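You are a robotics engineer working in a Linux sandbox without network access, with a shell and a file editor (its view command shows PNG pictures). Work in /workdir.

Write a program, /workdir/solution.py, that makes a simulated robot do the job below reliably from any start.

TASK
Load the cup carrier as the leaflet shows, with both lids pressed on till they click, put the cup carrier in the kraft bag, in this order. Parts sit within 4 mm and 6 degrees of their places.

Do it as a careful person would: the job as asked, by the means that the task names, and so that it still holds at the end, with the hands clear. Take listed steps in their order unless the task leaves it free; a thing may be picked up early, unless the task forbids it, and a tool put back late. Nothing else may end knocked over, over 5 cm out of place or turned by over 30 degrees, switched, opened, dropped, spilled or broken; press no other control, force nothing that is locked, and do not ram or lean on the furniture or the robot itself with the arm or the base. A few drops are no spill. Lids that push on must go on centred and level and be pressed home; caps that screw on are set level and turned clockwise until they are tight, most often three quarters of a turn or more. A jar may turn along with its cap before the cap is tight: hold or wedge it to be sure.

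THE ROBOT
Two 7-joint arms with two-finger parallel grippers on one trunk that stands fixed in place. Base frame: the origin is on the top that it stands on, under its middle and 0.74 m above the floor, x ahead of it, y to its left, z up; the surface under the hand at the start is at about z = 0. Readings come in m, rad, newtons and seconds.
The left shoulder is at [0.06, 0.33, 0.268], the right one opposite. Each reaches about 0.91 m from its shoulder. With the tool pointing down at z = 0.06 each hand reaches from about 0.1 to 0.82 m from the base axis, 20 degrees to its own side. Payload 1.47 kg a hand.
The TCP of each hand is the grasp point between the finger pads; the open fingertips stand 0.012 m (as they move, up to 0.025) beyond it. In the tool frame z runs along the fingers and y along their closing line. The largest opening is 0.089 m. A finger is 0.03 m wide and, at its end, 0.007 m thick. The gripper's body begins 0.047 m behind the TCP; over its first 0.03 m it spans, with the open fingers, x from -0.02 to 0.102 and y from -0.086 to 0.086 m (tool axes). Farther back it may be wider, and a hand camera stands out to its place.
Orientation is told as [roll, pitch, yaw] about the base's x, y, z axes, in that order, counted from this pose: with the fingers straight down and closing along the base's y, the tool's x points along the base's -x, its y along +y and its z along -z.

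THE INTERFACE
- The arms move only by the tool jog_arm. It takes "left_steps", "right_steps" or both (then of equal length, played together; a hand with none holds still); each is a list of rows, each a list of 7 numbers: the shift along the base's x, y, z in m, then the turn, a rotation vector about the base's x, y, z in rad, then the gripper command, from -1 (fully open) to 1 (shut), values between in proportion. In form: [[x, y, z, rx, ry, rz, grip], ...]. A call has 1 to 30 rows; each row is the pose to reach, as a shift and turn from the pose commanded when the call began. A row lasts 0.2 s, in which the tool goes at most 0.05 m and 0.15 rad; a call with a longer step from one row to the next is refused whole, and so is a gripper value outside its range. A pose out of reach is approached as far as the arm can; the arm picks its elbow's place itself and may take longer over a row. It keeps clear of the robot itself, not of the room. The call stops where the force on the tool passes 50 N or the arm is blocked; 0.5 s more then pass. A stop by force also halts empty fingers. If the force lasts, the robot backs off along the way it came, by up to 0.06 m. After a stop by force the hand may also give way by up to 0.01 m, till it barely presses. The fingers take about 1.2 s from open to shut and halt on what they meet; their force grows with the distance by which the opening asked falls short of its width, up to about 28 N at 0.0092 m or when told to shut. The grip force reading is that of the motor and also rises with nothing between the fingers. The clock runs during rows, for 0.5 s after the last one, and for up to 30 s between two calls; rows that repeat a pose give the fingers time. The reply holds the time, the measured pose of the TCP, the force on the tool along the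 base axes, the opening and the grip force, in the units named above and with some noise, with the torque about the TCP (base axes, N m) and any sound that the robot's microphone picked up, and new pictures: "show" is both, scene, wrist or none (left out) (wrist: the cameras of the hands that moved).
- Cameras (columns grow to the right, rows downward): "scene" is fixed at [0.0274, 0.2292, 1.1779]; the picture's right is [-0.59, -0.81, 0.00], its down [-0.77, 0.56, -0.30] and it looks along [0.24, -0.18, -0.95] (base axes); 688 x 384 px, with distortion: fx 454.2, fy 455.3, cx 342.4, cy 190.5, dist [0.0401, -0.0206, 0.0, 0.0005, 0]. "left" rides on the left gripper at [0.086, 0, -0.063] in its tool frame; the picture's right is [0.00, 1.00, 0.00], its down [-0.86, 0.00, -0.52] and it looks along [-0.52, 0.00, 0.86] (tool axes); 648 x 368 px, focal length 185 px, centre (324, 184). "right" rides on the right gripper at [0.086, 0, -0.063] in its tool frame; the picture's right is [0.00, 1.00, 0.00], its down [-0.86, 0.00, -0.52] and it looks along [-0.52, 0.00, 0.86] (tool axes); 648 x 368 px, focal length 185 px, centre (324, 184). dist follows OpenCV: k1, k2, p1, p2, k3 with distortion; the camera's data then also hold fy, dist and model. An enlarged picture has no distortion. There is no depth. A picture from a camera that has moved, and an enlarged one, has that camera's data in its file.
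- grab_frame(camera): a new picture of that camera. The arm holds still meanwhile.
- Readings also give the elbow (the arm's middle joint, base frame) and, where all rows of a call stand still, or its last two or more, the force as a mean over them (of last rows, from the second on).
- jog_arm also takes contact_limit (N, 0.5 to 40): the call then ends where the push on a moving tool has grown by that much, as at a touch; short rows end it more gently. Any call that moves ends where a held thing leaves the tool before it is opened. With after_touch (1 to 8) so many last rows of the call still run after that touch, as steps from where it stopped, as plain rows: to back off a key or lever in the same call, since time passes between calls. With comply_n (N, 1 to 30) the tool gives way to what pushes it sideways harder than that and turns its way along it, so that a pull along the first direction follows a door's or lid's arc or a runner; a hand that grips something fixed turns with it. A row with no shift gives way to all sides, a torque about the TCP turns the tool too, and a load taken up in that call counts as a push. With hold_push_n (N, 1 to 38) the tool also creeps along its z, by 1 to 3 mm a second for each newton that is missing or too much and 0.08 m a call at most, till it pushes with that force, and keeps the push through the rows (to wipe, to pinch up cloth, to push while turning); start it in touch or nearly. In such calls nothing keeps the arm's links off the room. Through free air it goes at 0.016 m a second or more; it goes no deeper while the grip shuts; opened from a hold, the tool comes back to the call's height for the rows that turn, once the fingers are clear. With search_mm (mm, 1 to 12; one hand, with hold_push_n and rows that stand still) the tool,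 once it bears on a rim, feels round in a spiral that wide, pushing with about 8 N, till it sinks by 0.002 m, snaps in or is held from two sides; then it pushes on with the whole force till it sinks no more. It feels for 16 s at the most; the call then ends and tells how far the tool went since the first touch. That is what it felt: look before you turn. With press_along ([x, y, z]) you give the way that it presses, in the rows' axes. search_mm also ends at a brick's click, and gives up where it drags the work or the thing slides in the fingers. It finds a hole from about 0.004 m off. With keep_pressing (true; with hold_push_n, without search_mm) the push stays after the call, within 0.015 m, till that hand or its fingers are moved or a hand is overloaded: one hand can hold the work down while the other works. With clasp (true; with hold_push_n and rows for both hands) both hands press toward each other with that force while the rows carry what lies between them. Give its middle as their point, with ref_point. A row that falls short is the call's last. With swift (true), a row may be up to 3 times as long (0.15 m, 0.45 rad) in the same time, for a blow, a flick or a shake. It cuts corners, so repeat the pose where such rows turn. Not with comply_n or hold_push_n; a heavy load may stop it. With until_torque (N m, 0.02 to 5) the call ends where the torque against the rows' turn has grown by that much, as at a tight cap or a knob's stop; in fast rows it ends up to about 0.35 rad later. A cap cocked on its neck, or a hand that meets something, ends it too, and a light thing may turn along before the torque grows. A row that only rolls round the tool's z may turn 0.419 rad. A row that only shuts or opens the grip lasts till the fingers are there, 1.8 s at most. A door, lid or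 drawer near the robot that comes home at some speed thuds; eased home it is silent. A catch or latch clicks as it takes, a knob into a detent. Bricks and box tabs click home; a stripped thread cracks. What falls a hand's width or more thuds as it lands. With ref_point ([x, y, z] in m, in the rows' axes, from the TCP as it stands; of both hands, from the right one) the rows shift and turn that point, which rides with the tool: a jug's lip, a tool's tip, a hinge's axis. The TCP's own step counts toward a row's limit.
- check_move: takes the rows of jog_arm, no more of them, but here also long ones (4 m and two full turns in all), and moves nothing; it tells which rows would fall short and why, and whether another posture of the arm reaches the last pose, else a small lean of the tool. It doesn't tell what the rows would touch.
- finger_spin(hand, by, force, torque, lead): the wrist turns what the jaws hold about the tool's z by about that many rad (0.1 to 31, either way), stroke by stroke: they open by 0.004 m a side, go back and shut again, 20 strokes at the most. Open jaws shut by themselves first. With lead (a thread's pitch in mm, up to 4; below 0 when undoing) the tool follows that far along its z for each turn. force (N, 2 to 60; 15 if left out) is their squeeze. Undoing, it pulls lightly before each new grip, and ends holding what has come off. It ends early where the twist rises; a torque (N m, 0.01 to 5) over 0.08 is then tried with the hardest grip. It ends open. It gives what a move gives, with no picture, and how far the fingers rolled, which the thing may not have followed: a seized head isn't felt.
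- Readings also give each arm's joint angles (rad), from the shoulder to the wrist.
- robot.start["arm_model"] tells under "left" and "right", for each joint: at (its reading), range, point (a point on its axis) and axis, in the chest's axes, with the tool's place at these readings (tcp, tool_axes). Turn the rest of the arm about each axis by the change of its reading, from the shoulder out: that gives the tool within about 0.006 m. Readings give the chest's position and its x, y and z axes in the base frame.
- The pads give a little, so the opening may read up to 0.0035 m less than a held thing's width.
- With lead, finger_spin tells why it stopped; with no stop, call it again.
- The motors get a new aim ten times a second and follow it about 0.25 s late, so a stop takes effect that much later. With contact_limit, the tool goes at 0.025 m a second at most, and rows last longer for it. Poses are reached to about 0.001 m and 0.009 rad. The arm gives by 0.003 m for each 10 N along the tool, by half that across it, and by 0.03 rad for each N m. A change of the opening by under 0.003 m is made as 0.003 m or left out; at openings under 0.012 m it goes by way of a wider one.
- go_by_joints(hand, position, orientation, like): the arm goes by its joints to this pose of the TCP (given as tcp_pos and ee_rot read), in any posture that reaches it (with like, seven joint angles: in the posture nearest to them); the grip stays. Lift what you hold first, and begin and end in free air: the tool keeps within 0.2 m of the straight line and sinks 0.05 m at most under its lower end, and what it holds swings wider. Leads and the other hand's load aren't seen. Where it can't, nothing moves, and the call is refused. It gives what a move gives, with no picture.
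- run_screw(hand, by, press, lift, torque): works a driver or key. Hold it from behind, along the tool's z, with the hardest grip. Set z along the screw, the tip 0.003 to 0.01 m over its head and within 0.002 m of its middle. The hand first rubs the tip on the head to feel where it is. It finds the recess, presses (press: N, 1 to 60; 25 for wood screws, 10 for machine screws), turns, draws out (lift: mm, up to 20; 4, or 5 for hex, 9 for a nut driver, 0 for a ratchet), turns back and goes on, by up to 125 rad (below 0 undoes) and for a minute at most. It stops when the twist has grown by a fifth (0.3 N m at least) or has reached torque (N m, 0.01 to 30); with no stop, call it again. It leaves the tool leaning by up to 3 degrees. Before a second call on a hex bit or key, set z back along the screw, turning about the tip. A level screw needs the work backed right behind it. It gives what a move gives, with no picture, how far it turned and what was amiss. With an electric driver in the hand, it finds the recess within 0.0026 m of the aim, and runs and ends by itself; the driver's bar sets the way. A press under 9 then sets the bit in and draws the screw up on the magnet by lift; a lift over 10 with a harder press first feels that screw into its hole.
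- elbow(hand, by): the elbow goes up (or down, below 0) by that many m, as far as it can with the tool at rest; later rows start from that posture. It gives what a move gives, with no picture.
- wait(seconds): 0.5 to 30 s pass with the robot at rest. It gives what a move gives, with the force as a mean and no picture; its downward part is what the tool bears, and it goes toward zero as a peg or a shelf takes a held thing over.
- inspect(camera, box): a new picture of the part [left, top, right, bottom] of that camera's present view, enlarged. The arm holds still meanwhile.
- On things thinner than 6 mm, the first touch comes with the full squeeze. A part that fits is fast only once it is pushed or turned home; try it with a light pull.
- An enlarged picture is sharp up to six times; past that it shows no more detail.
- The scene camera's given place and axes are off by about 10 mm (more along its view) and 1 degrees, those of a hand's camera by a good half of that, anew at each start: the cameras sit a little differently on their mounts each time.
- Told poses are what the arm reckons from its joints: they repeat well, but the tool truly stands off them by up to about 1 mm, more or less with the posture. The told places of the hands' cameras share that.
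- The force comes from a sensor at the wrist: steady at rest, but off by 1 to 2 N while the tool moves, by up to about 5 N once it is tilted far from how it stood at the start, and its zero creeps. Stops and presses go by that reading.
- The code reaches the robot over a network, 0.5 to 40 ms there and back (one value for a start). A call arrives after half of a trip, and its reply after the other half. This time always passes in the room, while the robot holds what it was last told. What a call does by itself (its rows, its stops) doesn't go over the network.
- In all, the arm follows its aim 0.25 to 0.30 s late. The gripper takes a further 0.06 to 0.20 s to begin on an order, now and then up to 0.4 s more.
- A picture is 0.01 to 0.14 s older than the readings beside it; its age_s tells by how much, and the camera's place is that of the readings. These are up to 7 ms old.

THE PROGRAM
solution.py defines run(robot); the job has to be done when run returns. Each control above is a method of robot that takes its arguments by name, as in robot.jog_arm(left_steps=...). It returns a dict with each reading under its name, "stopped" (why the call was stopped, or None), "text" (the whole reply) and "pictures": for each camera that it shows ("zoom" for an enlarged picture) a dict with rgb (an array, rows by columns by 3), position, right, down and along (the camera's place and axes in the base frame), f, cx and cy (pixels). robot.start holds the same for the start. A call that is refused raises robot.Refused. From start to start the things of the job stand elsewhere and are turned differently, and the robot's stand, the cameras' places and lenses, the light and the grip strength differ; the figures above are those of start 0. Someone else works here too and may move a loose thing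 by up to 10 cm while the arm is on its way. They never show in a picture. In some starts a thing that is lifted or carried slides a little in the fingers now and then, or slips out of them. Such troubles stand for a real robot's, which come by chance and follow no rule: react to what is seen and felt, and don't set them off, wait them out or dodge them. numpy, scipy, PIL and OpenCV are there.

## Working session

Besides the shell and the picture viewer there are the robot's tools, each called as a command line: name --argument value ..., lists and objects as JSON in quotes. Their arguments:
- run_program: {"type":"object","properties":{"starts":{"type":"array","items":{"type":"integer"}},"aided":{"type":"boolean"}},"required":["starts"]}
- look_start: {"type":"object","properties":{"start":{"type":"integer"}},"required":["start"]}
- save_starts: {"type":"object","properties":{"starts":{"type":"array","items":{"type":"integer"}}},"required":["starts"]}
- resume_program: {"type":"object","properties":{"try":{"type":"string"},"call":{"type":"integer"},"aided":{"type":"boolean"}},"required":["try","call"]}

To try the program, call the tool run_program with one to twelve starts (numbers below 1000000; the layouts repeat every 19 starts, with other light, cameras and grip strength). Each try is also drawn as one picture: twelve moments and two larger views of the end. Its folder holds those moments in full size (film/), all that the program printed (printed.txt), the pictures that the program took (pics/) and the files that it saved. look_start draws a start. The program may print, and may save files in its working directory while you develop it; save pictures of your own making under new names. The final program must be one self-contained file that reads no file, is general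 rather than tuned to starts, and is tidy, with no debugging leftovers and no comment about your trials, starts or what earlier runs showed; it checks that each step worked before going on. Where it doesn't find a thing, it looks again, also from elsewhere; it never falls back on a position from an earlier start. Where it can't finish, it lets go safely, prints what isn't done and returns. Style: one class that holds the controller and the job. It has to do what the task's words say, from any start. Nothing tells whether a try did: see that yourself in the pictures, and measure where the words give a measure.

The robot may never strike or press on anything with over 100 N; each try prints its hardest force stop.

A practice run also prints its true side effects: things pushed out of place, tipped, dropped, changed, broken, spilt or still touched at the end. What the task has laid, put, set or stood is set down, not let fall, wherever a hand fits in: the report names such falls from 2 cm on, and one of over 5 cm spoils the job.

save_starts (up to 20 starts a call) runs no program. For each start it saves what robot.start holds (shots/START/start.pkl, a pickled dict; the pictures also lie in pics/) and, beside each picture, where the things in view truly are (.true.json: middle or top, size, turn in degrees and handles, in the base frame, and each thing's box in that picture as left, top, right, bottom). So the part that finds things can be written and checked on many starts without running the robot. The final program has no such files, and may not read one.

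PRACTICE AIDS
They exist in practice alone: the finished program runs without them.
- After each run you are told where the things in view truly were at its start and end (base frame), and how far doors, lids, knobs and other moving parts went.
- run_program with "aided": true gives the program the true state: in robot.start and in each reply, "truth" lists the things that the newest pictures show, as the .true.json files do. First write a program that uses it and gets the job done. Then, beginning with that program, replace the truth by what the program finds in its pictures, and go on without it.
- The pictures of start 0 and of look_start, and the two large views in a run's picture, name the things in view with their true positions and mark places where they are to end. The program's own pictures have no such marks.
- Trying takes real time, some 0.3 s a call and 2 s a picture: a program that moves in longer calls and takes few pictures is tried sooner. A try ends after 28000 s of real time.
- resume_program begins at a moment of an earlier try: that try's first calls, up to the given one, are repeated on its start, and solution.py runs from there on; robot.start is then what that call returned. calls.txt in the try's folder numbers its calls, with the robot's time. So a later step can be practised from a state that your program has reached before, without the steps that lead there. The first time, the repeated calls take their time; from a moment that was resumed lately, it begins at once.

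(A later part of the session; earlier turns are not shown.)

View /workdir/pics/a.png

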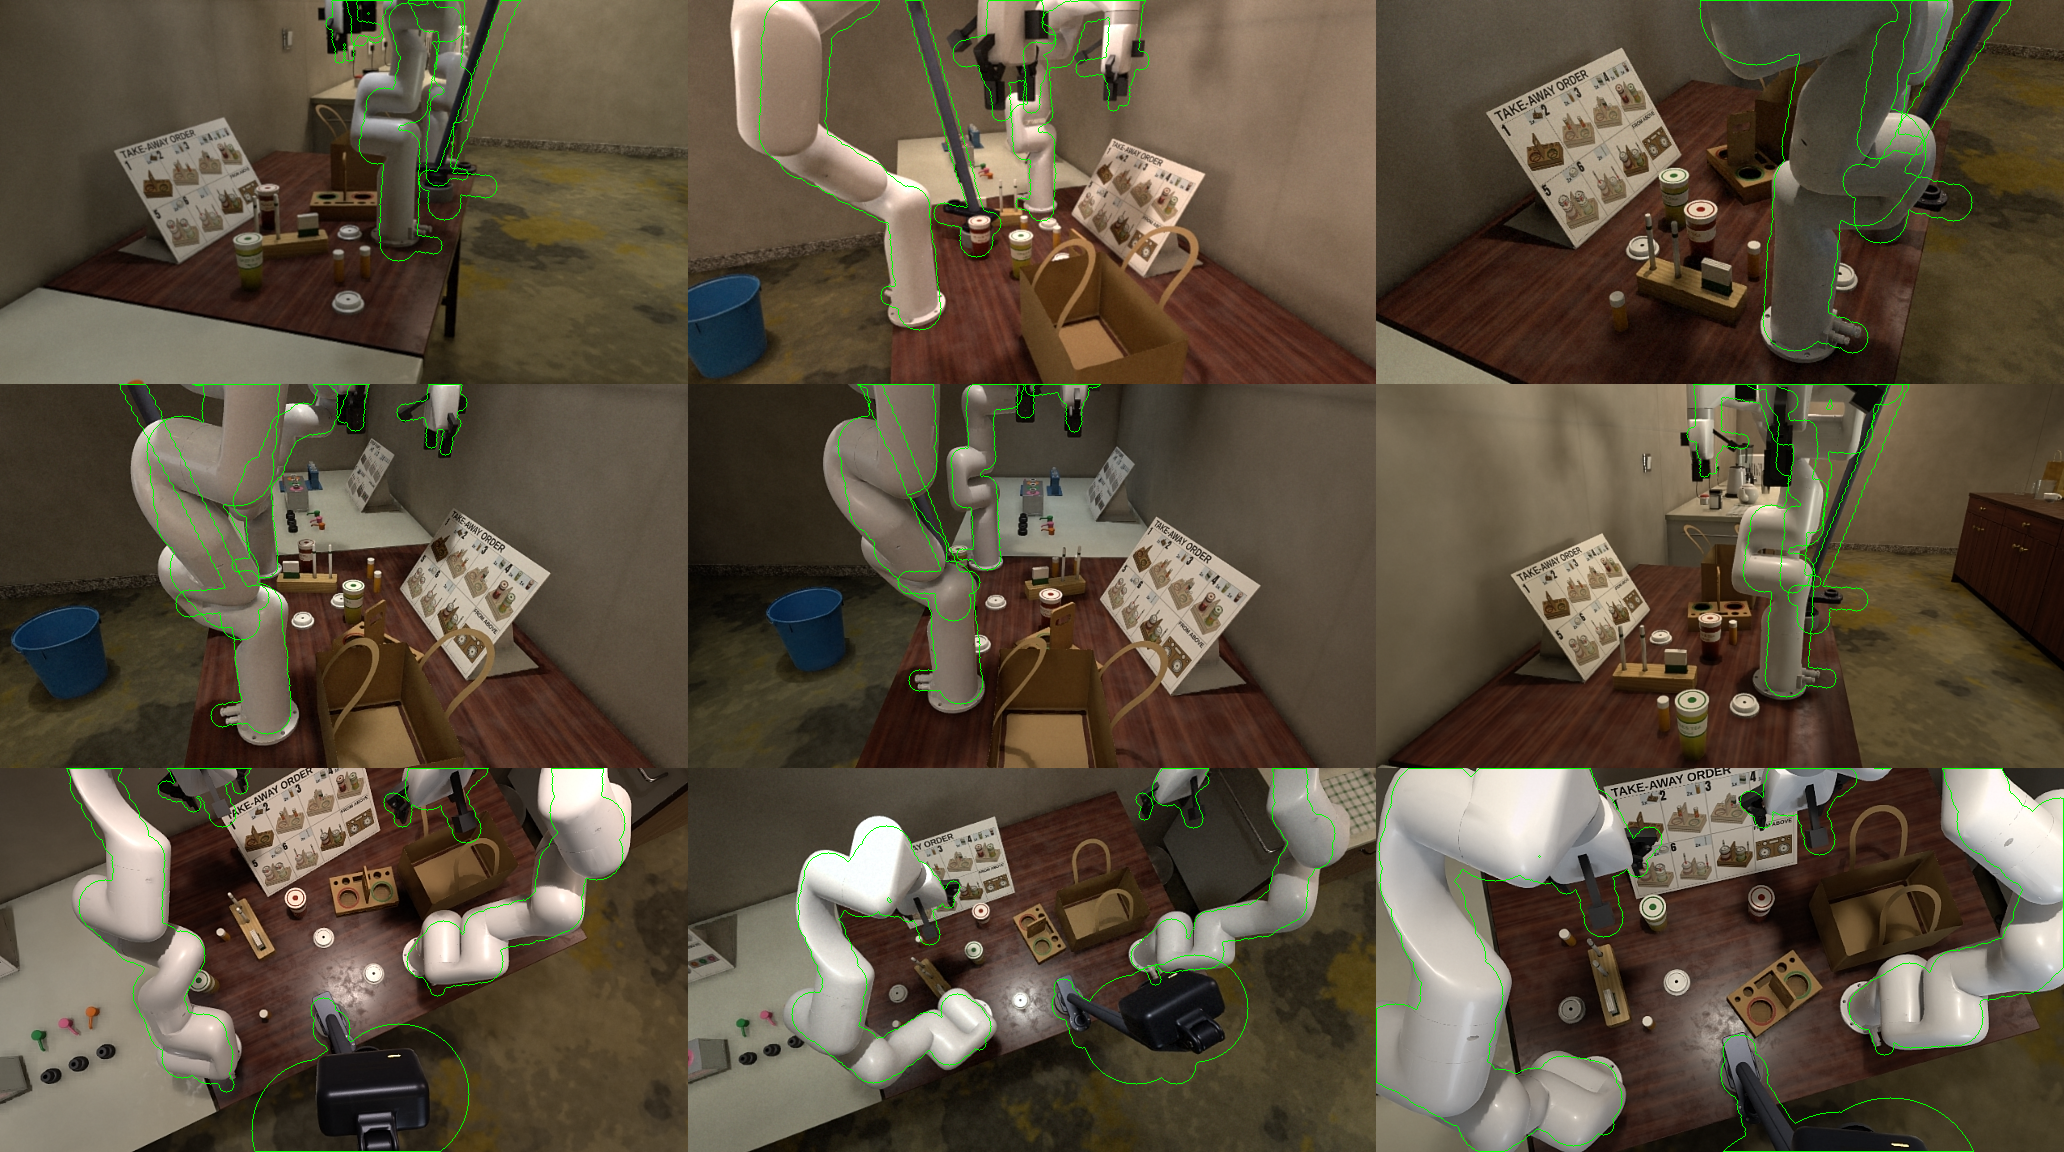

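```bash
cd /workdir && ls -la . src dev runs && cat src/00_head.py && cat src/20_kin.py
```

```text
.:
total 48
drwxr-xr-x  8 agent agent 4096 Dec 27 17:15 .
drwxr-xr-x 22 root  root  4096 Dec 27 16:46 ..
-rw-r--r--  1 agent agent  526 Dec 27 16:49 cams.py
drwxr-xr-x  2 agent agent 4096 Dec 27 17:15 dev
-rw-r--r--  1 agent agent 1184 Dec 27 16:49 ov.py
drwxr-xr-x  2 agent agent 4096 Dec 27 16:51 pics
drwxr-xr-x  9 agent agent 4096 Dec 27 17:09 runs
drwxr-xr-x 21 agent agent 4096 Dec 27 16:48 shots
-rw-r--r--  1 agent agent 6045 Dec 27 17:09 solution.py
drwxr-xr-x  2 agent agent 4096 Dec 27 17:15 src
drwxr-xr-x  3 agent agent 4096 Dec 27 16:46 start0

dev:
total 76
drwxr-xr-x 2 agent agent 4096 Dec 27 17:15 .
drwxr-xr-x 8 agent agent 4096 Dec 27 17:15 ..
-rw-r--r-- 1 agent agent 1574 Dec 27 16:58 b2.py
-rw-r--r-- 1 agent agent 2591 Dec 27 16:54 ba0.py
-rw-r--r-- 1 agent agent 3429 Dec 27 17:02 ba1.py
-rw-r--r-- 1 agent agent 2380 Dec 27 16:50 base.py
-rw-r--r-- 1 agent agent  667 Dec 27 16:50 e1.py
-rw-r--r-- 1 agent agent 1284 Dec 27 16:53 e2.py
-rw-r--r-- 1 agent agent 1387 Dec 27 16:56 e3.py
-rw-r--r-- 1 agent agent 1867 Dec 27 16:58 e4.py
-rw-r--r-- 1 agent agent 2794 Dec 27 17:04 e5.py
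-rw-r--r-- 1 agent agent 1103 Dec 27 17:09 e6.py
-rw-r--r-- 1 agent agent  837 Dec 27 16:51 grid.py
-rw-r--r-- 1 agent agent  988 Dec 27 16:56 kin.py
-rw-r--r-- 1 agent agent 1386 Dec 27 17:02 m1.py
-rw-r--r-- 1 agent agent 1018 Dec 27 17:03 m2.py
-rw-r--r-- 1 agent agent  656 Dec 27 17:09 m3.py
-rw-r--r-- 1 agent agent 1624 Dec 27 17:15 ovl.py
-rw-r--r-- 1 agent agent  184 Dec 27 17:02 x5r.npy

runs:
total 36
drwxr-xr-x 9 agent agent 4096 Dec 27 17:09 .
drwxr-xr-x 8 agent agent 4096 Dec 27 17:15 ..
drwxr-xr-x 4 agent agent 4096 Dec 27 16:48 002_start0
drwxr-xr-x 4 agent agent 4096 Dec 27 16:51 003_start5
drwxr-xr-x 4 agent agent 4096 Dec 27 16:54 004_start5
drwxr-xr-x 4 agent agent 4096 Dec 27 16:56 005_start5
drwxr-xr-x 4 agent agent 4096 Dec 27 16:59 006_start5
drwxr-xr-x 4 agent agent 4096 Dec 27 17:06 007_start5
drwxr-xr-x 4 agent agent 4096 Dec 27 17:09 008_start5

src:
total 24
drwxr-xr-x 2 agent agent 4096 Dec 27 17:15 .
drwxr-xr-x 8 agent agent 4096 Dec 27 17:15 ..
-rw-r--r-- 1 agent agent 6218 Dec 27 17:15 00_head.py
-rw-r--r-- 1 agent agent 6052 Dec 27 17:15 20_kin.py
"""Load the cup carrier as the leaflet shows, then put it in the kraft bag.

The hand cameras are calibrated on the scene, every thing is found by its edges, and each part is
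measured again before it is gripped, in the fingers and over its place. One arm works at a time
while the other is parked behind the table. Lengths are in m, angles in rad, poses are 4 x 4
matrices, and the frame of a thing has its origin under the middle of its foot.
"""
import heapq
from types import SimpleNamespace

import cv2
import numpy as np
from scipy.ndimage import maximum_filter, uniform_filter1d
from scipy.optimize import least_squares
from scipy.spatial.distance import cdist
from scipy.spatial.transform import Rotation

X, Y, Z = np.eye(3)
DOWN = np.diag([-1.0, 1.0, -1.0, 1.0])
SIDE = {"left": 1, "right": -1}
OTHER = {"left": "right", "right": "left"}
OPEN = 0.089


# ---------------------------------------------------------------------------------- geometry

def pose(shift=(0, 0, 0), turn=(0, 0, 0)):
    """The pose made of a shift and a rotation vector."""
    matrix = np.eye(4)
    matrix[:3, :3] = Rotation.from_rotvec(np.array(turn, float)).as_matrix()
    matrix[:3, 3] = shift
    return matrix


def moved(frame, points):
    return points @ frame[:3, :3].T + frame[:3, 3]


def turn_between(start, end):
    """The rotation vector, in base axes, that takes one pose's axes to another's."""
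    return Rotation.from_matrix(end[..., :3, :3] @ np.swapaxes(start[..., :3, :3], -1, -2)).as_rotvec()


def unit(vectors):
    return vectors / np.maximum(np.linalg.norm(vectors, axis=-1, keepdims=True), 1e-12)


def block(x, y, z, corner=0.0):
    """A solid spanning these ranges, its upright edges rounded: (pose, half sizes, corner radius)."""
    spans = np.array([x, y, z], float)
    return pose(spans.mean(1)), np.abs(spans[:, 1] - spans[:, 0]) / 2, corner


def post(radius, low, high, x=0.0):
    return block((x - radius, x + radius), (-radius, radius), (low, high), radius)


def placed(frame, solids):
    return [(frame @ at, half, corner) for at, half, corner in solids]


def distance(points, solids):
    """Signed distance from points to the nearest of the solids."""
    nearest = np.full(points.shape[:-1], 1.0)
    for at, half, corner in solids:
        x, y, z = np.moveaxis(np.abs((points - at[:3, 3]) @ at[:3, :3]) - half + [corner, corner, 0], -1, 0)
        side = np.hypot(np.maximum(x, 0), np.maximum(y, 0)) + np.minimum(np.maximum(x, y), 0) - corner
        gap = np.hypot(np.maximum(side, 0), np.maximum(z, 0)) + np.minimum(np.maximum(side, z), 0)
        nearest = np.minimum(nearest, gap)
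    return nearest


def skin(solids, spacing):
    """Points spread over the surfaces of solids."""
    clouds = []
    for at, half, corner in solids:
        grid = np.stack(np.meshgrid(*[np.linspace(-h, h, int(2 * h / spacing) + 2) for h in half]), -1).reshape(-1, 3)
        grid = grid[(np.abs(grid) > half - 1e-9).any(1)]
        core = np.clip(grid[:, :2], corner - half[:2], half[:2] - corner)
        out = grid[:, :2] - core
        grid[:, :2] = core + unit(out) * np.minimum(np.linalg.norm(out, axis=1, keepdims=True), corner)
        clouds.append(moved(at, grid))
    return np.vstack(clouds)


def beads(start, end, radius):
    """Spheres (x, y, z, radius) that fill a capsule."""
    count = int(np.linalg.norm(np.subtract(end, start)) / (0.8 * radius)) + 2
    return np.c_[np.linspace(start, end, count), np.full(count, radius)]


# ---------------------------------------------------------------------------------- the robot's shape

# Capsules of the left arm with all joints at zero, from its shoulder: (joints before it, from, to, radius).
LINKS = (
    (0, (0, 0, -0.25), (0, 0, -0.11), 0.052),
    (0, (-0.05, 0, -0.245), (-0.09, 0, -0.245), 0.025),
    (1, (0, 0, -0.11), (0, 0, 0), 0.049),
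    (2, (0, -0.066, 0), (0, -0.066, 0.1), 0.05),
    (2, (0, -0.03, 0.1), (0, 0, 0.11), 0.048),
    (2, (0, 0, 0.14), (0, 0, 0.2), 0.047),
    (3, (0, 0, 0.23), (0.0525, -0.025, 0.293), 0.047),
    (4, (0.0525, 0.02, 0.293), (0.0525, 0.068, 0.293), 0.046),
    (4, (0.03, 0.068, 0.32), (-0.025, 0.06, 0.38), 0.044),
    (4, (-0.025, 0, 0.38), (-0.025, 0, 0.47), 0.041),
    (5, (-0.025, 0.02, 0.5), (-0.025, 0.065, 0.56), 0.036),
    (5, (-0.025, 0.065, 0.59), (-0.025, 0.06, 0.635), 0.04),
    (6, (-0.025, 0, 0.635), (-0.101, 0, 0.64), 0.044),
    (6, (-0.101, 0, 0.67), (-0.101, 0, 0.72), 0.04),
)
MAST = np.vstack([beads((0, 0, 0.1), (-0.19, 0, 0.77), 0.027), beads((-0.13, 0, 0.09), (0.04, 0, 0.09), 0.037),
                  beads((-0.01, 0, 0.02), (-0.01, 0, 0.04), 0.056), beads((-0.13, -0.04, 0.8), (-0.13, 0.04, 0.8), 0.07)])
HAND_BODY = [block((-0.026, 0.035), (-0.053, 0.053), (-0.083, -0.047), 0.012),
             block((-0.038, 0.038), (-0.053, 0.053), (-0.175, -0.083), 0.025),
             block((-0.058, -0.03), (-0.016, 0.016), (-0.125, -0.08)), post(0.039, -0.25, -0.175)]
HAND_CAMERA = [block((0.072, 0.112), (-0.017, 0.017), (-0.102, -0.06)),
               block((0.035, 0.08), (-0.008, 0.008), (-0.13, -0.088))]


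def fingertip(opening):
    """How far the fingertips stand beyond the TCP."""
    return np.sqrt(0.0547 ** 2 - (opening / 2 - 0.0095) ** 2) - 0.03


def fingers(opening):
    tip, pad = fingertip(opening), opening / 2
    steps = ((0.016, 0.007, tip, tip - 0.008), (0.016, 0.0145, tip - 0.008, tip - 0.046),
             (0.014, 0.028, tip - 0.046, tip - 0.058), (0.014, 0.052 - 0.09 * opening, tip - 0.058, -0.085))
    return [block((-wide, wide), (side * pad, side * (pad + thick)), (front, back))
            for side in (1, -1) for wide, thick, front, back in steps]


def hand_beads(opening):
    """A coarse cover of the hand by spheres, in the tool frame."""
    tip, pad = fingertip(opening), opening / 2
    parts = [beads((-0.04, 0, -0.1), (0.093, 0, -0.082), 0.024)]
    for side in (1, -1):
        parts += [beads((0.004, side * 0.02, -0.075), (0, side * 0.014, -0.14), 0.037),
                  beads((0, side * (pad + 0.004), tip - 0.014), (0, side * (pad + 0.006), tip - 0.045), 0.016),
                  beads((0, side * (pad + 0.018), tip - 0.06), (0, side * (pad + 0.03), -0.065), 0.017)]
    return np.vstack(parts)


    # ------------------------------------------------------------------------------ kinematics

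    def build_arm(self, hand):
        """The arm's joints, tool and cover of spheres with all joints at zero, in the base frame."""
        model = self.robot.start["arm_model"][hand]
        chest = pose(self.reply["chest position"])
        chest[:3, :3] = np.transpose(self.reply["chest axes"])
        tool = pose(model["tcp"])
        tool[:3, :3] = Rotation.from_matrix(np.transpose(model["tool_axes"])).as_matrix()
        low, high = np.transpose(model["range"])
        arm = SimpleNamespace(points=moved(chest, np.array(model["point"])), tool=chest @ tool, low=low, high=high,
                              axes=unit(np.array(model["axis"]) @ chest[:3, :3].T))
        frames = self.link_frames(arm, -np.array([model["at"]]))[0]
        arm.points = np.array([moved(frame, point) for frame, point in zip(frames, arm.points)])
        arm.axes = np.einsum("nij,nj->ni", frames[:7, :3, :3], arm.axes)
        arm.tool = frames[7] @ arm.tool
        arm.shoulder = arm.points[1]
        covers = [beads(start, end, radius) for _, start, end, radius in LINKS]
        arm.beads = np.vstack(covers) * [1, SIDE[hand], 1, 1] + np.r_[arm.shoulder, 0]
        arm.links = np.repeat([link[0] for link in LINKS], [len(cover) for cover in covers])
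        return arm

    @staticmethod
    def link_frames(arm, postures):
        """For each posture, how the base and the seven links have moved from the zero posture."""
        frames = [np.tile(np.eye(4), (len(postures), 1, 1))]
        for point, axis, angles in zip(arm.points, arm.axes, postures.T):
            cross = np.cross(np.eye(3), axis)
            joint = frames[0].copy()
            joint[:, :3, :3] += np.sin(angles)[:, None, None] * cross + (1 - np.cos(angles))[:, None, None] * (cross @ cross)
            joint[:, :3, 3] = point - joint[:, :3, :3] @ point
            frames.append(frames[-1] @ joint)
        return np.stack(frames, 1)

    def tool_at(self, hand, postures):
        return self.link_frames(self.arms[hand], np.atleast_2d(postures))[:, 7] @ self.arms[hand].tool

    def solve(self, hand, tools, seeds, rounds=45):
        """Postures near the seeds that reach the tool poses, and which of them do."""
        arm, postures = self.arms[hand], np.array(seeds, float)
        for _ in range(rounds):
            frames = self.link_frames(arm, postures)
            reached = frames[:, 7] @ arm.tool
            axes = np.einsum("nkij,kj->nki", frames[:, :7, :3, :3], arm.axes)
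            points = np.einsum("nkij,kj->nki", frames[:, :7, :3, :3], arm.points) + frames[:, :7, :3, 3]
            error = np.c_[tools[..., :3, 3] - reached[:, :3, 3], 0.3 * turn_between(reached, tools)]
            effect = np.concatenate([np.cross(axes, reached[:, None, :3, 3] - points), 0.3 * axes], 2)
            normal = np.swapaxes(effect, 1, 2) @ effect + 1e-4 * np.eye(6)
            step = (effect @ np.linalg.solve(normal, error[..., None]))[..., 0]
            step /= np.maximum(1, np.abs(step).max(1, keepdims=True) / 0.3)
            postures = np.clip(postures + step, arm.low + 0.05, arm.high - 0.05)
        return postures, np.linalg.norm(error, axis=1) < 5e-4

    def plain_posture(self, hand, tool):
        """The elbow-up posture for a tool pose, or None."""
        offset = tool[:3, 3] - self.arms[hand].shoulder
        bearing = -SIDE[hand] * np.arctan2(offset[1], offset[0])
        postures, good = self.solve(hand, tool, [[bearing, 0, 0, 1.6, 0, 1.6, roll] for roll in (-2, 0, 2)])
        return min(postures[good], key=lambda q: abs(q[2]) + abs(q[4]), default=None)

    def folded(self, hand, bearing, reach, height, roll=0.0):
        """A posture with the tool upright, so far from the shoulder on a bearing counted outward."""
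        arm = self.arms[hand]
        tool = pose(arm.shoulder * [1, 1, 0] + [reach, 0, height], Z * np.pi) @ DOWN
        posture = self.solve(hand, tool, [[0, 0, 0, 1.6, 0, 1.6, 0]])[0][0]
        return posture + [-bearing, 0, 0, 0, 0, 0, roll]

    # ------------------------------------------------------------------------------ clearance

    def spheres(self, hand, postures, opening, load=None):
        """Centres for each posture, radii and link numbers of the spheres that cover an arm and its load."""
        arm = self.arms[hand]
        extra = hand_beads(opening) if load is None else np.vstack([hand_beads(opening), load])
        cover = np.vstack([arm.beads, np.c_[moved(arm.tool, extra[:, :3]), extra[:, 3]]])
        links = np.r_[arm.links, np.full(len(extra), 7)]
        frames = self.link_frames(arm, np.atleast_2d(postures))
        centres = np.concatenate([cover[links == k, :3] @ np.swapaxes(frames[:, k, :3, :3], 1, 2) + frames[:, k, None, :3, 3]
                                  for k in range(8)], 1)
        return centres, cover[:, 3], links

    def robot_gap(self, hand, postures, opening, load=None, other=None):
        """For each posture, the least gap between the arm and the rest of the robot."""
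        centres, radii, links = self.spheres(hand, postures, opening, load)
        far, far_radii, _ = self.spheres(OTHER[hand], self.joints(OTHER[hand]) if other is None else other, OPEN)
        fixed = np.vstack([MAST, np.c_[far[0], far_radii]])
        moving = links > 1
        apart = links[moving, None] - links >= np.where(links[moving, None] == 7, 3, 4)
        reach = radii[moving, None] + np.r_[np.where(links < 5, radii, -1), fixed[:, 3]]
        reach[:, :len(links)][~apart] = -1
        return np.array([(cdist(own[moving], np.vstack([own, fixed[:, :3]])) - reach).min() for own in centres])

    def room_gap(self, hand, postures, opening, solids, load=None, with_hand=True):
        """For each posture, the least gap between the arm and the solids."""
        centres, radii, links = self.spheres(hand, postures, opening, load)
        chosen = (links > 1) & (with_hand | (links < 7))
        return (distance(centres[:, chosen], solids) - radii[chosen]).min(1)
```

```bash
cd /workdir && cat dev/base.py dev/b2.py dev/ba1.py dev/ba0.py dev/grid.py ov.py; cat shots/0/pics/000_scene.true.json | head -120
```

```text
import numpy as np, cv2, pickle, time
from scipy.spatial.transform import Rotation as Rot
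np.set_printoptions(precision=4,suppress=True,linewidth=200)
R0=np.diag([-1.,1,-1])
def rot(yaw=0,pitch=0,roll=0):
    return Rot.from_euler('xyz',[roll,pitch,yaw]).as_matrix()@R0
class B:
    def __init__(s,robot):
        s.r=robot; s.last=robot.start; s.log=[]
        s.cmd={h:(np.array(s.last[h+'_tcp_pos']),Rot.from_euler('xyz',s.last[h+'_ee_rot']).as_matrix()@R0) for h in('left','right')}
        s.g={'left':-1,'right':-1}
    def pose(s,h):
        return np.array(s.last[h+'_tcp_pos']),Rot.from_euler('xyz',s.last[h+'_ee_rot']).as_matrix()@R0
    def go(s,h,p,R=None,g=None,step=0.045,**kw):
        if g is not None: s.g[h]=g
        while True:
            p0,Ra=s.cmd[h]; Rb=Ra if R is None else R
            d=np.array(p)-p0; w=Rot.from_matrix(Rb@Ra.T).as_rotvec()
            n=max(1,int(np.ceil(max(np.linalg.norm(d)/step,np.linalg.norm(w)/0.14))))
            m=min(n,30)
            rows=[[*map(float,d*(i+1)/n),*map(float,w*(i+1)/n),s.g[h]] for i in range(m)]
            s.last=s.r.jog_arm(**{h+'_steps':rows},**kw)
            s.cmd[h]=(p0+d*m/n,Rot.from_rotvec(w*m/n).as_matrix()@Ra)
            if s.last['stopped']:
                print('STOP',s.last['stopped']); s.cmd[h]=s.pose(h); break
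            if m==n: break
        pm,Rm=s.pose(h)
        print(h,'go',np.array(p),'err',pm-p,Rot.from_matrix(Rm@Rb.T).as_rotvec(),'q',s.last[h+'_joint angles'],'t',s.last['time'])
        return s.last
    def shot(s,h,name='',box=None):
        r=s.r.grab_frame(camera=h) if box is None else s.r.inspect(camera=h,box=box)
        p=r['pictures'][h if box is None else 'zoom']
        s.log.append(dict(name=name,hand=h,box=box,pic=p,read={k:v for k,v in s.last.items() if k!='pictures'},own={k:v for k,v in r.items() if k!='pictures'}))
        if name: cv2.imwrite(name+'.png',p['rgb'][:,:,::-1])
        return p
    def save(s): pickle.dump(s.log,open('log.pkl','wb'))
    def truth(s,name): return [t for t in s.r.start['truth'] if name in t['name']]
    def view(s,h,target,dist,yaw,elev):
        # camera looks at target from dist, heading yaw, elev below horizontal
        R=rot(yaw,pitch=elev-np.arctan2(0.8556,0.5177))
        along=R@np.array([-0.5177,0,0.8556])
        c=np.array(target)-dist*along
        return s.go(h,c-R@np.array([0.0862,0,-0.063]),R)
class B2(B):
    def __init__(s,robot):
        super().__init__(robot); s.K={h:Kin(robot.start['arm_model'][h]) for h in('left','right')}
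    def goj(s,h,p,R,q7=None,wait=True):
        p=np.array(p,float); sg=-1 if h=='left' else 1; K=s.K[h]
        az=np.arctan2(p[1]-K.pt[0][1],p[0]-0.06); best=None
        for q7s in ([-2,0,2] if q7 is None else [q7]):
            q,e=K.ik(p,R,[sg*az,0,0,1.6,0,1.6,q7s])
            c=e*1e3+abs(q[2])+abs(q[4])*0.5
            if best is None or c<best[0]-1e-2: best=(c,q,e)
        try:
            s.last=s.r.go_by_joints(hand=h,position=p.tolist(),orientation=Rot.from_matrix(R@R0).as_euler('xyz').tolist(),like=best[1].tolist())
        except s.r.Refused as x:
            print('refused',p,x); return False
        if wait: s.last=s.r.wait(seconds=0.5)
        s.cmd[h]=(p,R)
        print(h,p,'q',s.last[h+'_joint angles'],'dq',np.abs(best[1]-s.last[h+'_joint angles']).max().round(2),s.last['stopped'])
        return True
    def view(s,h,target,dist,yaw,elev):
        R=rot(yaw,pitch=elev-np.arctan2(0.8556,0.5177))
        along=R@np.array([-0.5177,0,0.8556])
        c=np.array(target)-dist*along
        return s.goj(h,c-R@np.array([0.0862,0,-0.063]),R)
    def zoom(s,h,name,target,k):
        p,R=s.pose(h); Rc=R@np.array([[0,-0.8556,-0.5177],[1,0,0],[0,-0.5177,0.8556]])
        v=Rc.T@(np.array(target)-p-R@np.array([0.0862,0,-0.063]))
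        u=np.array([324,184])+184.9*v[:2]/v[2]; w=np.array([324,184])/k
        u=np.clip(u,w,np.array([648,368])-w)
        return s.shot(h,name,[int(x) for x in np.r_[u-w,u+w]])
import sys; sys.path.insert(0,'/workdir/dev')
from ba0 import *
def calib2(pics,fitf=False,x0=None):
    F=[feats(p) for p in pics]
    Rs=np.array([camR(p) for p in pics]);Cs=np.array([p['position'] for p in pics]);K=np.array([[p['f'],p['cx'],p['cy']] for p in pics])
    A=[]
    for i in range(len(pics)):
        for j in range(i):
            if np.linalg.norm(Cs[i]-Cs[j])<0.03 or F[i][1] is None or F[j][1] is None: continue
            m=cv2.BFMatcher().knnMatch(F[i][1],F[j][1],k=2)
            for a,b in m:
                if a.distance<0.7*b.distance and np.linalg.norm((F[i][0][a.queryIdx]-K[i,1:])/K[i,0]-(F[j][0][a.trainIdx]-K[j,1:])/K[j,0])>0.02: A.append((i,j,*F[i][0][a.queryIdx],*F[j][0][a.trainIdx]))
    A=np.array(A)
    def res(x,A,full=False):
        I=A[:,0].astype(int);J=A[:,1].astype(int)
        Rr=Rs@Rot.from_rotvec(x[:3]).as_matrix(); C=Cs+Rs@x[3:6]
        s=1+(x[6] if fitf else 0)
        def ray(I,uv):
            v=np.c_[(uv+0.5-K[I,1:])/K[I,:1]/s,np.ones(len(I))]; return np.einsum('nij,nj->ni',Rr[I],v)
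        a=ray(I,A[:,2:4]);b=ray(J,A[:,4:6]);t=C[I]-C[J]
        na=np.cross(t,b);nb=np.cross(a,t)
        e=(a*na).sum(1)
        ga=np.einsum('nij,ni->nj',Rr[I],na)[:,:2]/K[I,:1]/s;gb=np.einsum('nij,ni->nj',Rr[J],nb)[:,:2]/K[J,:1]/s
        e=e/np.sqrt((ga**2).sum(1)+(gb**2).sum(1))
        if full:
            n=np.cross(a,b); la=(np.cross(-t,b)*n).sum(1)/(n*n).sum(1); return e,C[I]+a*la[:,None]
        return e
    x=np.zeros(7)
    e,X=res(x,A,True); A=A[(abs(e)<25)&(X[:,2]>-0.05)&(X[:,2]<0.28)]
    for sc in(5,2,1):
        r=least_squares(lambda x:np.r_[res(x,A),x*30],x,loss='cauchy',f_scale=sc,x_scale=0.01,bounds=(-0.04,0.04)); x=r.x
    e,X=res(x,A,True); ok=abs(e)<2
    z=X[ok,2]; 
    print('n',len(e),ok.sum(),'med',np.median(abs(e[ok])),'x',x*1000,'table z',np.median(z[abs(z)<0.004])*1e3)
    return x
class Cam:
    def __init__(s,p,x):
        R=camR(p); s.R=R@Rot.from_rotvec(x[:3]).as_matrix(); s.C=p['position']+R@x[3:6]; s.f=p['f']*(1+x[6]); s.c=np.array([p['cx'],p['cy']])-0.5; s.im=p['rgb']
    def proj(s,X):
        v=(X-s.C)@s.R; return s.f*v[...,:2]/v[...,2:]+s.c
    def ray(s,u): return s.R@np.r_[(np.array(u)-s.c)/s.f,1]
def rect(cam,O,U,V,ur,vr,res=0.0003,step=0.01,gam=0.7):
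    u=np.arange(ur[0],ur[1],res);v=np.arange(vr[1],vr[0],-res)
    X=np.array(O)+u[None,:,None]*np.array(U)+v[:,None,None]*np.array(V)
    m=cam.proj(X).astype(np.float32)
    im=cv2.remap(cam.im[:,:,::-1],m[...,0],m[...,1],cv2.INTER_CUBIC); im=(255*(im/255.)**gam).astype(np.uint8); ov=im.copy()
    for a in np.arange(np.ceil(ur[0]/step),ur[1]/step)*step:
        k=int(round((a-ur[0])/res)); cv2.line(ov,(k,0),(k,len(v)),(255,255,0),1); 
        if round(a/step)%2==0: cv2.putText(im,'%d'%round(a*1e3),(k-8,10),0,0.35,(0,255,255),1)
    for a in np.arange(np.ceil(vr[0]/step),vr[1]/step)*step:
        k=int(round((vr[1]-a)/res)); cv2.line(ov,(0,k),(len(u),k),(255,255,0),1)
        if round(a/step)%2==0: cv2.putText(im,'%d'%round(a*1e3),(0,k+3),0,0.35,(0,255,255),1)
    return cv2.addWeighted(im,0.75,ov,0.25,0)
if __name__=='__main__':
    L=pickle.load(open(sys.argv[1],'rb'))
    P=[l['pic'] for l in L if l['hand']=='right' and l['name'][0]=='c' and l['name'][1].isdigit()]
    calib2(P);calib2(P,True);calib2(P[::5])
    P=[l['pic'] for l in L if l['hand']=='right' and not l['name'].startswith('hand')]
    calib2(P,True);x=calib2(P);np.save('dev/x5r.npy',x)
import pickle,sys,cv2,numpy as np,time
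from scipy.spatial.transform import Rotation as Rot
from scipy.optimize import least_squares
np.set_printoptions(precision=4,suppress=True,linewidth=200)
R0=np.diag([-1.,1,-1])
def camR(p):
    M=np.stack([p['right'],p['down'],p['along']],1); u,_,v=np.linalg.svd(M); return u@v
def feats(p):
    g=cv2.cvtColor(p['rgb'],cv2.COLOR_RGB2GRAY)
    g=(255*(g/255.)**0.6).astype(np.uint8)
    k,d=cv2.SIFT_create(contrastThreshold=0.015,enable_precise_upscale=True).detectAndCompute(g,None)
    return np.array([x.pt for x in k]),d
def calib(pics,off=0.5,fitf=False):
    F=[feats(p) for p in pics]
    A=[]
    for i in range(len(pics)):
        for j in range(i):
            if np.linalg.norm(pics[i]['position']-pics[j]['position'])<0.03: continue
            m=cv2.BFMatcher().knnMatch(F[i][1],F[j][1],k=2)
            for a,b in m:
                if a.distance<0.75*b.distance: A.append((i,j,*F[i][0][a.queryIdx],*F[j][0][a.trainIdx]))
    A=np.array(A); I=A[:,0].astype(int);J=A[:,1].astype(int)
    Rs=np.array([camR(p) for p in pics]);Cs=np.array([p['position'] for p in pics]);K=np.array([[p['f'],p['cx'],p['cy']] for p in pics])
    def res(x):
        Rr=Rs@Rot.from_rotvec(x[:3]).as_matrix(); C=Cs+Rs@x[3:6]
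        s=1+(x[6] if fitf else 0)
        def ray(I,uv):
            v=np.c_[(uv+off-K[I,1:])/K[I,:1]/s,np.ones(len(I))]; return np.einsum('nij,nj->ni',Rr[I],v)
        a=ray(I,A[:,2:4]);b=ray(J,A[:,4:6]);t=C[I]-C[J]
        na=np.cross(t,b);nb=np.cross(a,t)
        e=(a*na).sum(1)
        ga=np.einsum('nij,ni->nj',Rr[I],na)[:,:2]/K[I,:1];gb=np.einsum('nij,ni->nj',Rr[J],nb)[:,:2]/K[J,:1]
        return e/np.sqrt((ga**2).sum(1)+(gb**2).sum(1))
    x=np.zeros(7)
    for sc in(10,3,1,0.5):
        r=least_squares(lambda x:np.r_[res(x),x*10],x,loss='cauchy',f_scale=sc,x_scale=0.01); x=r.x
    e=res(x); ok=abs(e)<2
    print('n',len(e),ok.sum(),'med',np.median(abs(e[ok])),'x',x*1000)
    return x
if __name__=='__main__':
    L=pickle.load(open(sys.argv[1],'rb'))
    for h in('left','right'):
        P=[l for l in L if l['hand']==h]
        for l in P[::2]:
            p=l['pic'];Rt=Rot.from_euler('xyz',l['read'][h+'_ee_rot']).as_matrix()@R0
            print(Rt.T@(p['position']-l['read'][h+'_tcp_pos']),Rt.T@p['along'],p['age_s'])
        for off in (0,0.5):
          for ff in(False,True):
            t=time.time();calib([l['pic'] for l in P],off,ff)
        calib([l['pic'] for l in P[::2]]);calib([l['pic'] for l in P[1::2]]);print(time.time()-t)
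        calib([l['pic'] for l in P[:8]]);calib([l['pic'] for l in P[8:]])
import sys,cv2,numpy as np
out,n=sys.argv[1],int(sys.argv[2]); fs=sys.argv[3:]
rot=False; sc=1; gam=1
l=[]
for f in fs:
    if f=='-r': rot=True; continue
    if f.startswith('-s'): sc=float(f[2:]); continue
    if f.startswith('-g'): gam=float(f[2:]); continue
    im=cv2.imread(f)
    if rot: im=im[::-1,::-1].copy()
    if gam!=1: im=(255*(im/255.)**gam).astype(np.uint8)
    if sc!=1: im=cv2.resize(im,None,fx=sc,fy=sc,interpolation=cv2.INTER_AREA if sc<1 else cv2.INTER_CUBIC)
    cv2.putText(im,f.split('/')[-1][:-4],(4,14),0,0.45,(0,255,255),1)
    l.append(im)
H=max(i.shape[0] for i in l);W=max(i.shape[1] for i in l)
l=[cv2.copyMakeBorder(i,0,H-i.shape[0],0,W-i.shape[1],cv2.BORDER_CONSTANT) for i in l]
while len(l)%n: l.append(np.zeros_like(l[0]))
cv2.imwrite(out,np.vstack([np.hstack(l[i:i+n]) for i in range(0,len(l),n)]))
import pickle, json, cv2, numpy as np
ims=[];imr=[];iml=[]
for s in range(19):
    d=pickle.load(open(f'shots/{s}/start.pkl','rb'))
    T={}
    for c in ['scene','right','left']:
        for t in json.load(open(f'shots/{s}/pics/000_{c}.true.json'))['things']:
            T[(t['name'],tuple(t['centre']))]=t
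    print('---',s,d['left_tcp_pos'],d['right_tcp_pos'],d['left_ee_rot'],d['right_ee_rot'],d['pictures']['scene']['position'],d['chest position'])
    for k in sorted(T):
        t=T[k]; print('   ',t['name'],t['centre'],t.get('yaw'),t.get('size',t.get('corners')),t.get('handles',''),t.get('top_z',''))
    for c,l in (('scene',ims),('right',imr),('left',iml)):
        im=d['pictures'][c]['rgb'][:,:,::-1].copy(); cv2.putText(im,str(s),(5,25),0,1,(0,255,255),2); l.append(im)
def grid(l,n):
    while len(l)%n: l=l+[np.zeros_like(l[0])]
    return np.vstack([np.hstack(l[i:i+n]) for i in range(0,len(l),n)])
cv2.imwrite('pics/sc_a.png',grid(ims[:9],3));cv2.imwrite('pics/sc_b.png',grid(ims[9:],3))
cv2.imwrite('pics/r_a.png',grid(imr[:9],3));cv2.imwrite('pics/r_b.png',grid(imr[9:],3))
cv2.imwrite('pics/l_a.png',grid(iml[:9],3));cv2.imwrite('pics/l_b.png',grid(iml[9:],3))
{"time_s": 0.0, "things": [{"name": "cup carrier", "centre": [0.266, -0.155, 0.089], "size": [0.194, 0.114, 0.177], "yaw": -19.0, "tilt": 0, "foot_top_z": [0.0, 0.177], "handles": [[0.262, -0.167, 0.164]], "box": [379, 132, 445, 214]}, {"name": "black tea cup", "centre": [0.265, 0.016, 0.058], "size": [0.06, 0.06, 0.115], "yaw": -67.0, "tilt": 0, "foot_top_z": [0.0, 0.115], "box": [349, 188, 374, 220]}, {"name": "syrup vial", "centre": [0.437, 0.349, 0.035], "size": [0.022, 0.022, 0.07], "yaw": 159.0, "tilt": 0, "foot_top_z": [0.0, 0.07], "box": [209, 223, 225, 237]}, {"name": "green tea cup", "centre": [0.176, 0.116, 0.058], "size": [0.06, 0.06, 0.115], "yaw": 2.0, "tilt": 0, "foot_top_z": [0.0, 0.115], "box": [337, 240, 363, 269]}, {"name": "syrup vial", "centre": [0.171, 0.26, 0.035], "size": [0.022, 0.022, 0.07], "yaw": -115.0, "tilt": 0, "foot_top_z": [0.0, 0.07], "box": [298, 288, 309, 300]}, {"name": "paper-wrapped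 straw", "centre": [0.409, 0.272, 0.08], "size": [0.01, 0.01, 0.15], "yaw": -74.0, "tilt": 0, "foot_top_z": [0.005, 0.155], "box": [236, 207, 250, 223]}, {"name": "paper-wrapped straw", "centre": [0.361, 0.258, 0.08], "size": [0.01, 0.01, 0.15], "yaw": -74.0, "tilt": 0, "foot_top_z": [0.005, 0.155], "box": [252, 220, 265, 235]}, {"name": "napkin bundle", "centre": [0.289, 0.238, 0.05], "size": [0.05, 0.014, 0.09], "yaw": -164.0, "tilt": 0, "foot_top_z": [0.005, 0.095], "box": [272, 238, 294, 259]}, {"name": "sip lid", "centre": [0.406, 0.027, 0.01], "size": [0.065, 0.065, 0.02], "yaw": -129.0, "tilt": 0, "foot_top_z": [0.0, 0.02], "box": [315, 162, 338, 186]}, {"name": "sip lid", "centre": [0.007, 0.131, 0.01], "size": [0.065, 0.065, 0.02], "yaw": -161.0, "tilt": 0, "foot_top_z": [0.0, 0.02], "box": [371, 305, 397, 332]}, {"name": "kraft bag", "centre": [0.259, -0.41, 0.075], "corners": [[0.165, -0.28, 0.027], [0.165, -0.54, 0.0], [0.345, -0.54, 0.0], [0.345, -0.28, 0.0]], "top_z": 0.265, "box": [427, 21, 567, 178]}]}
```

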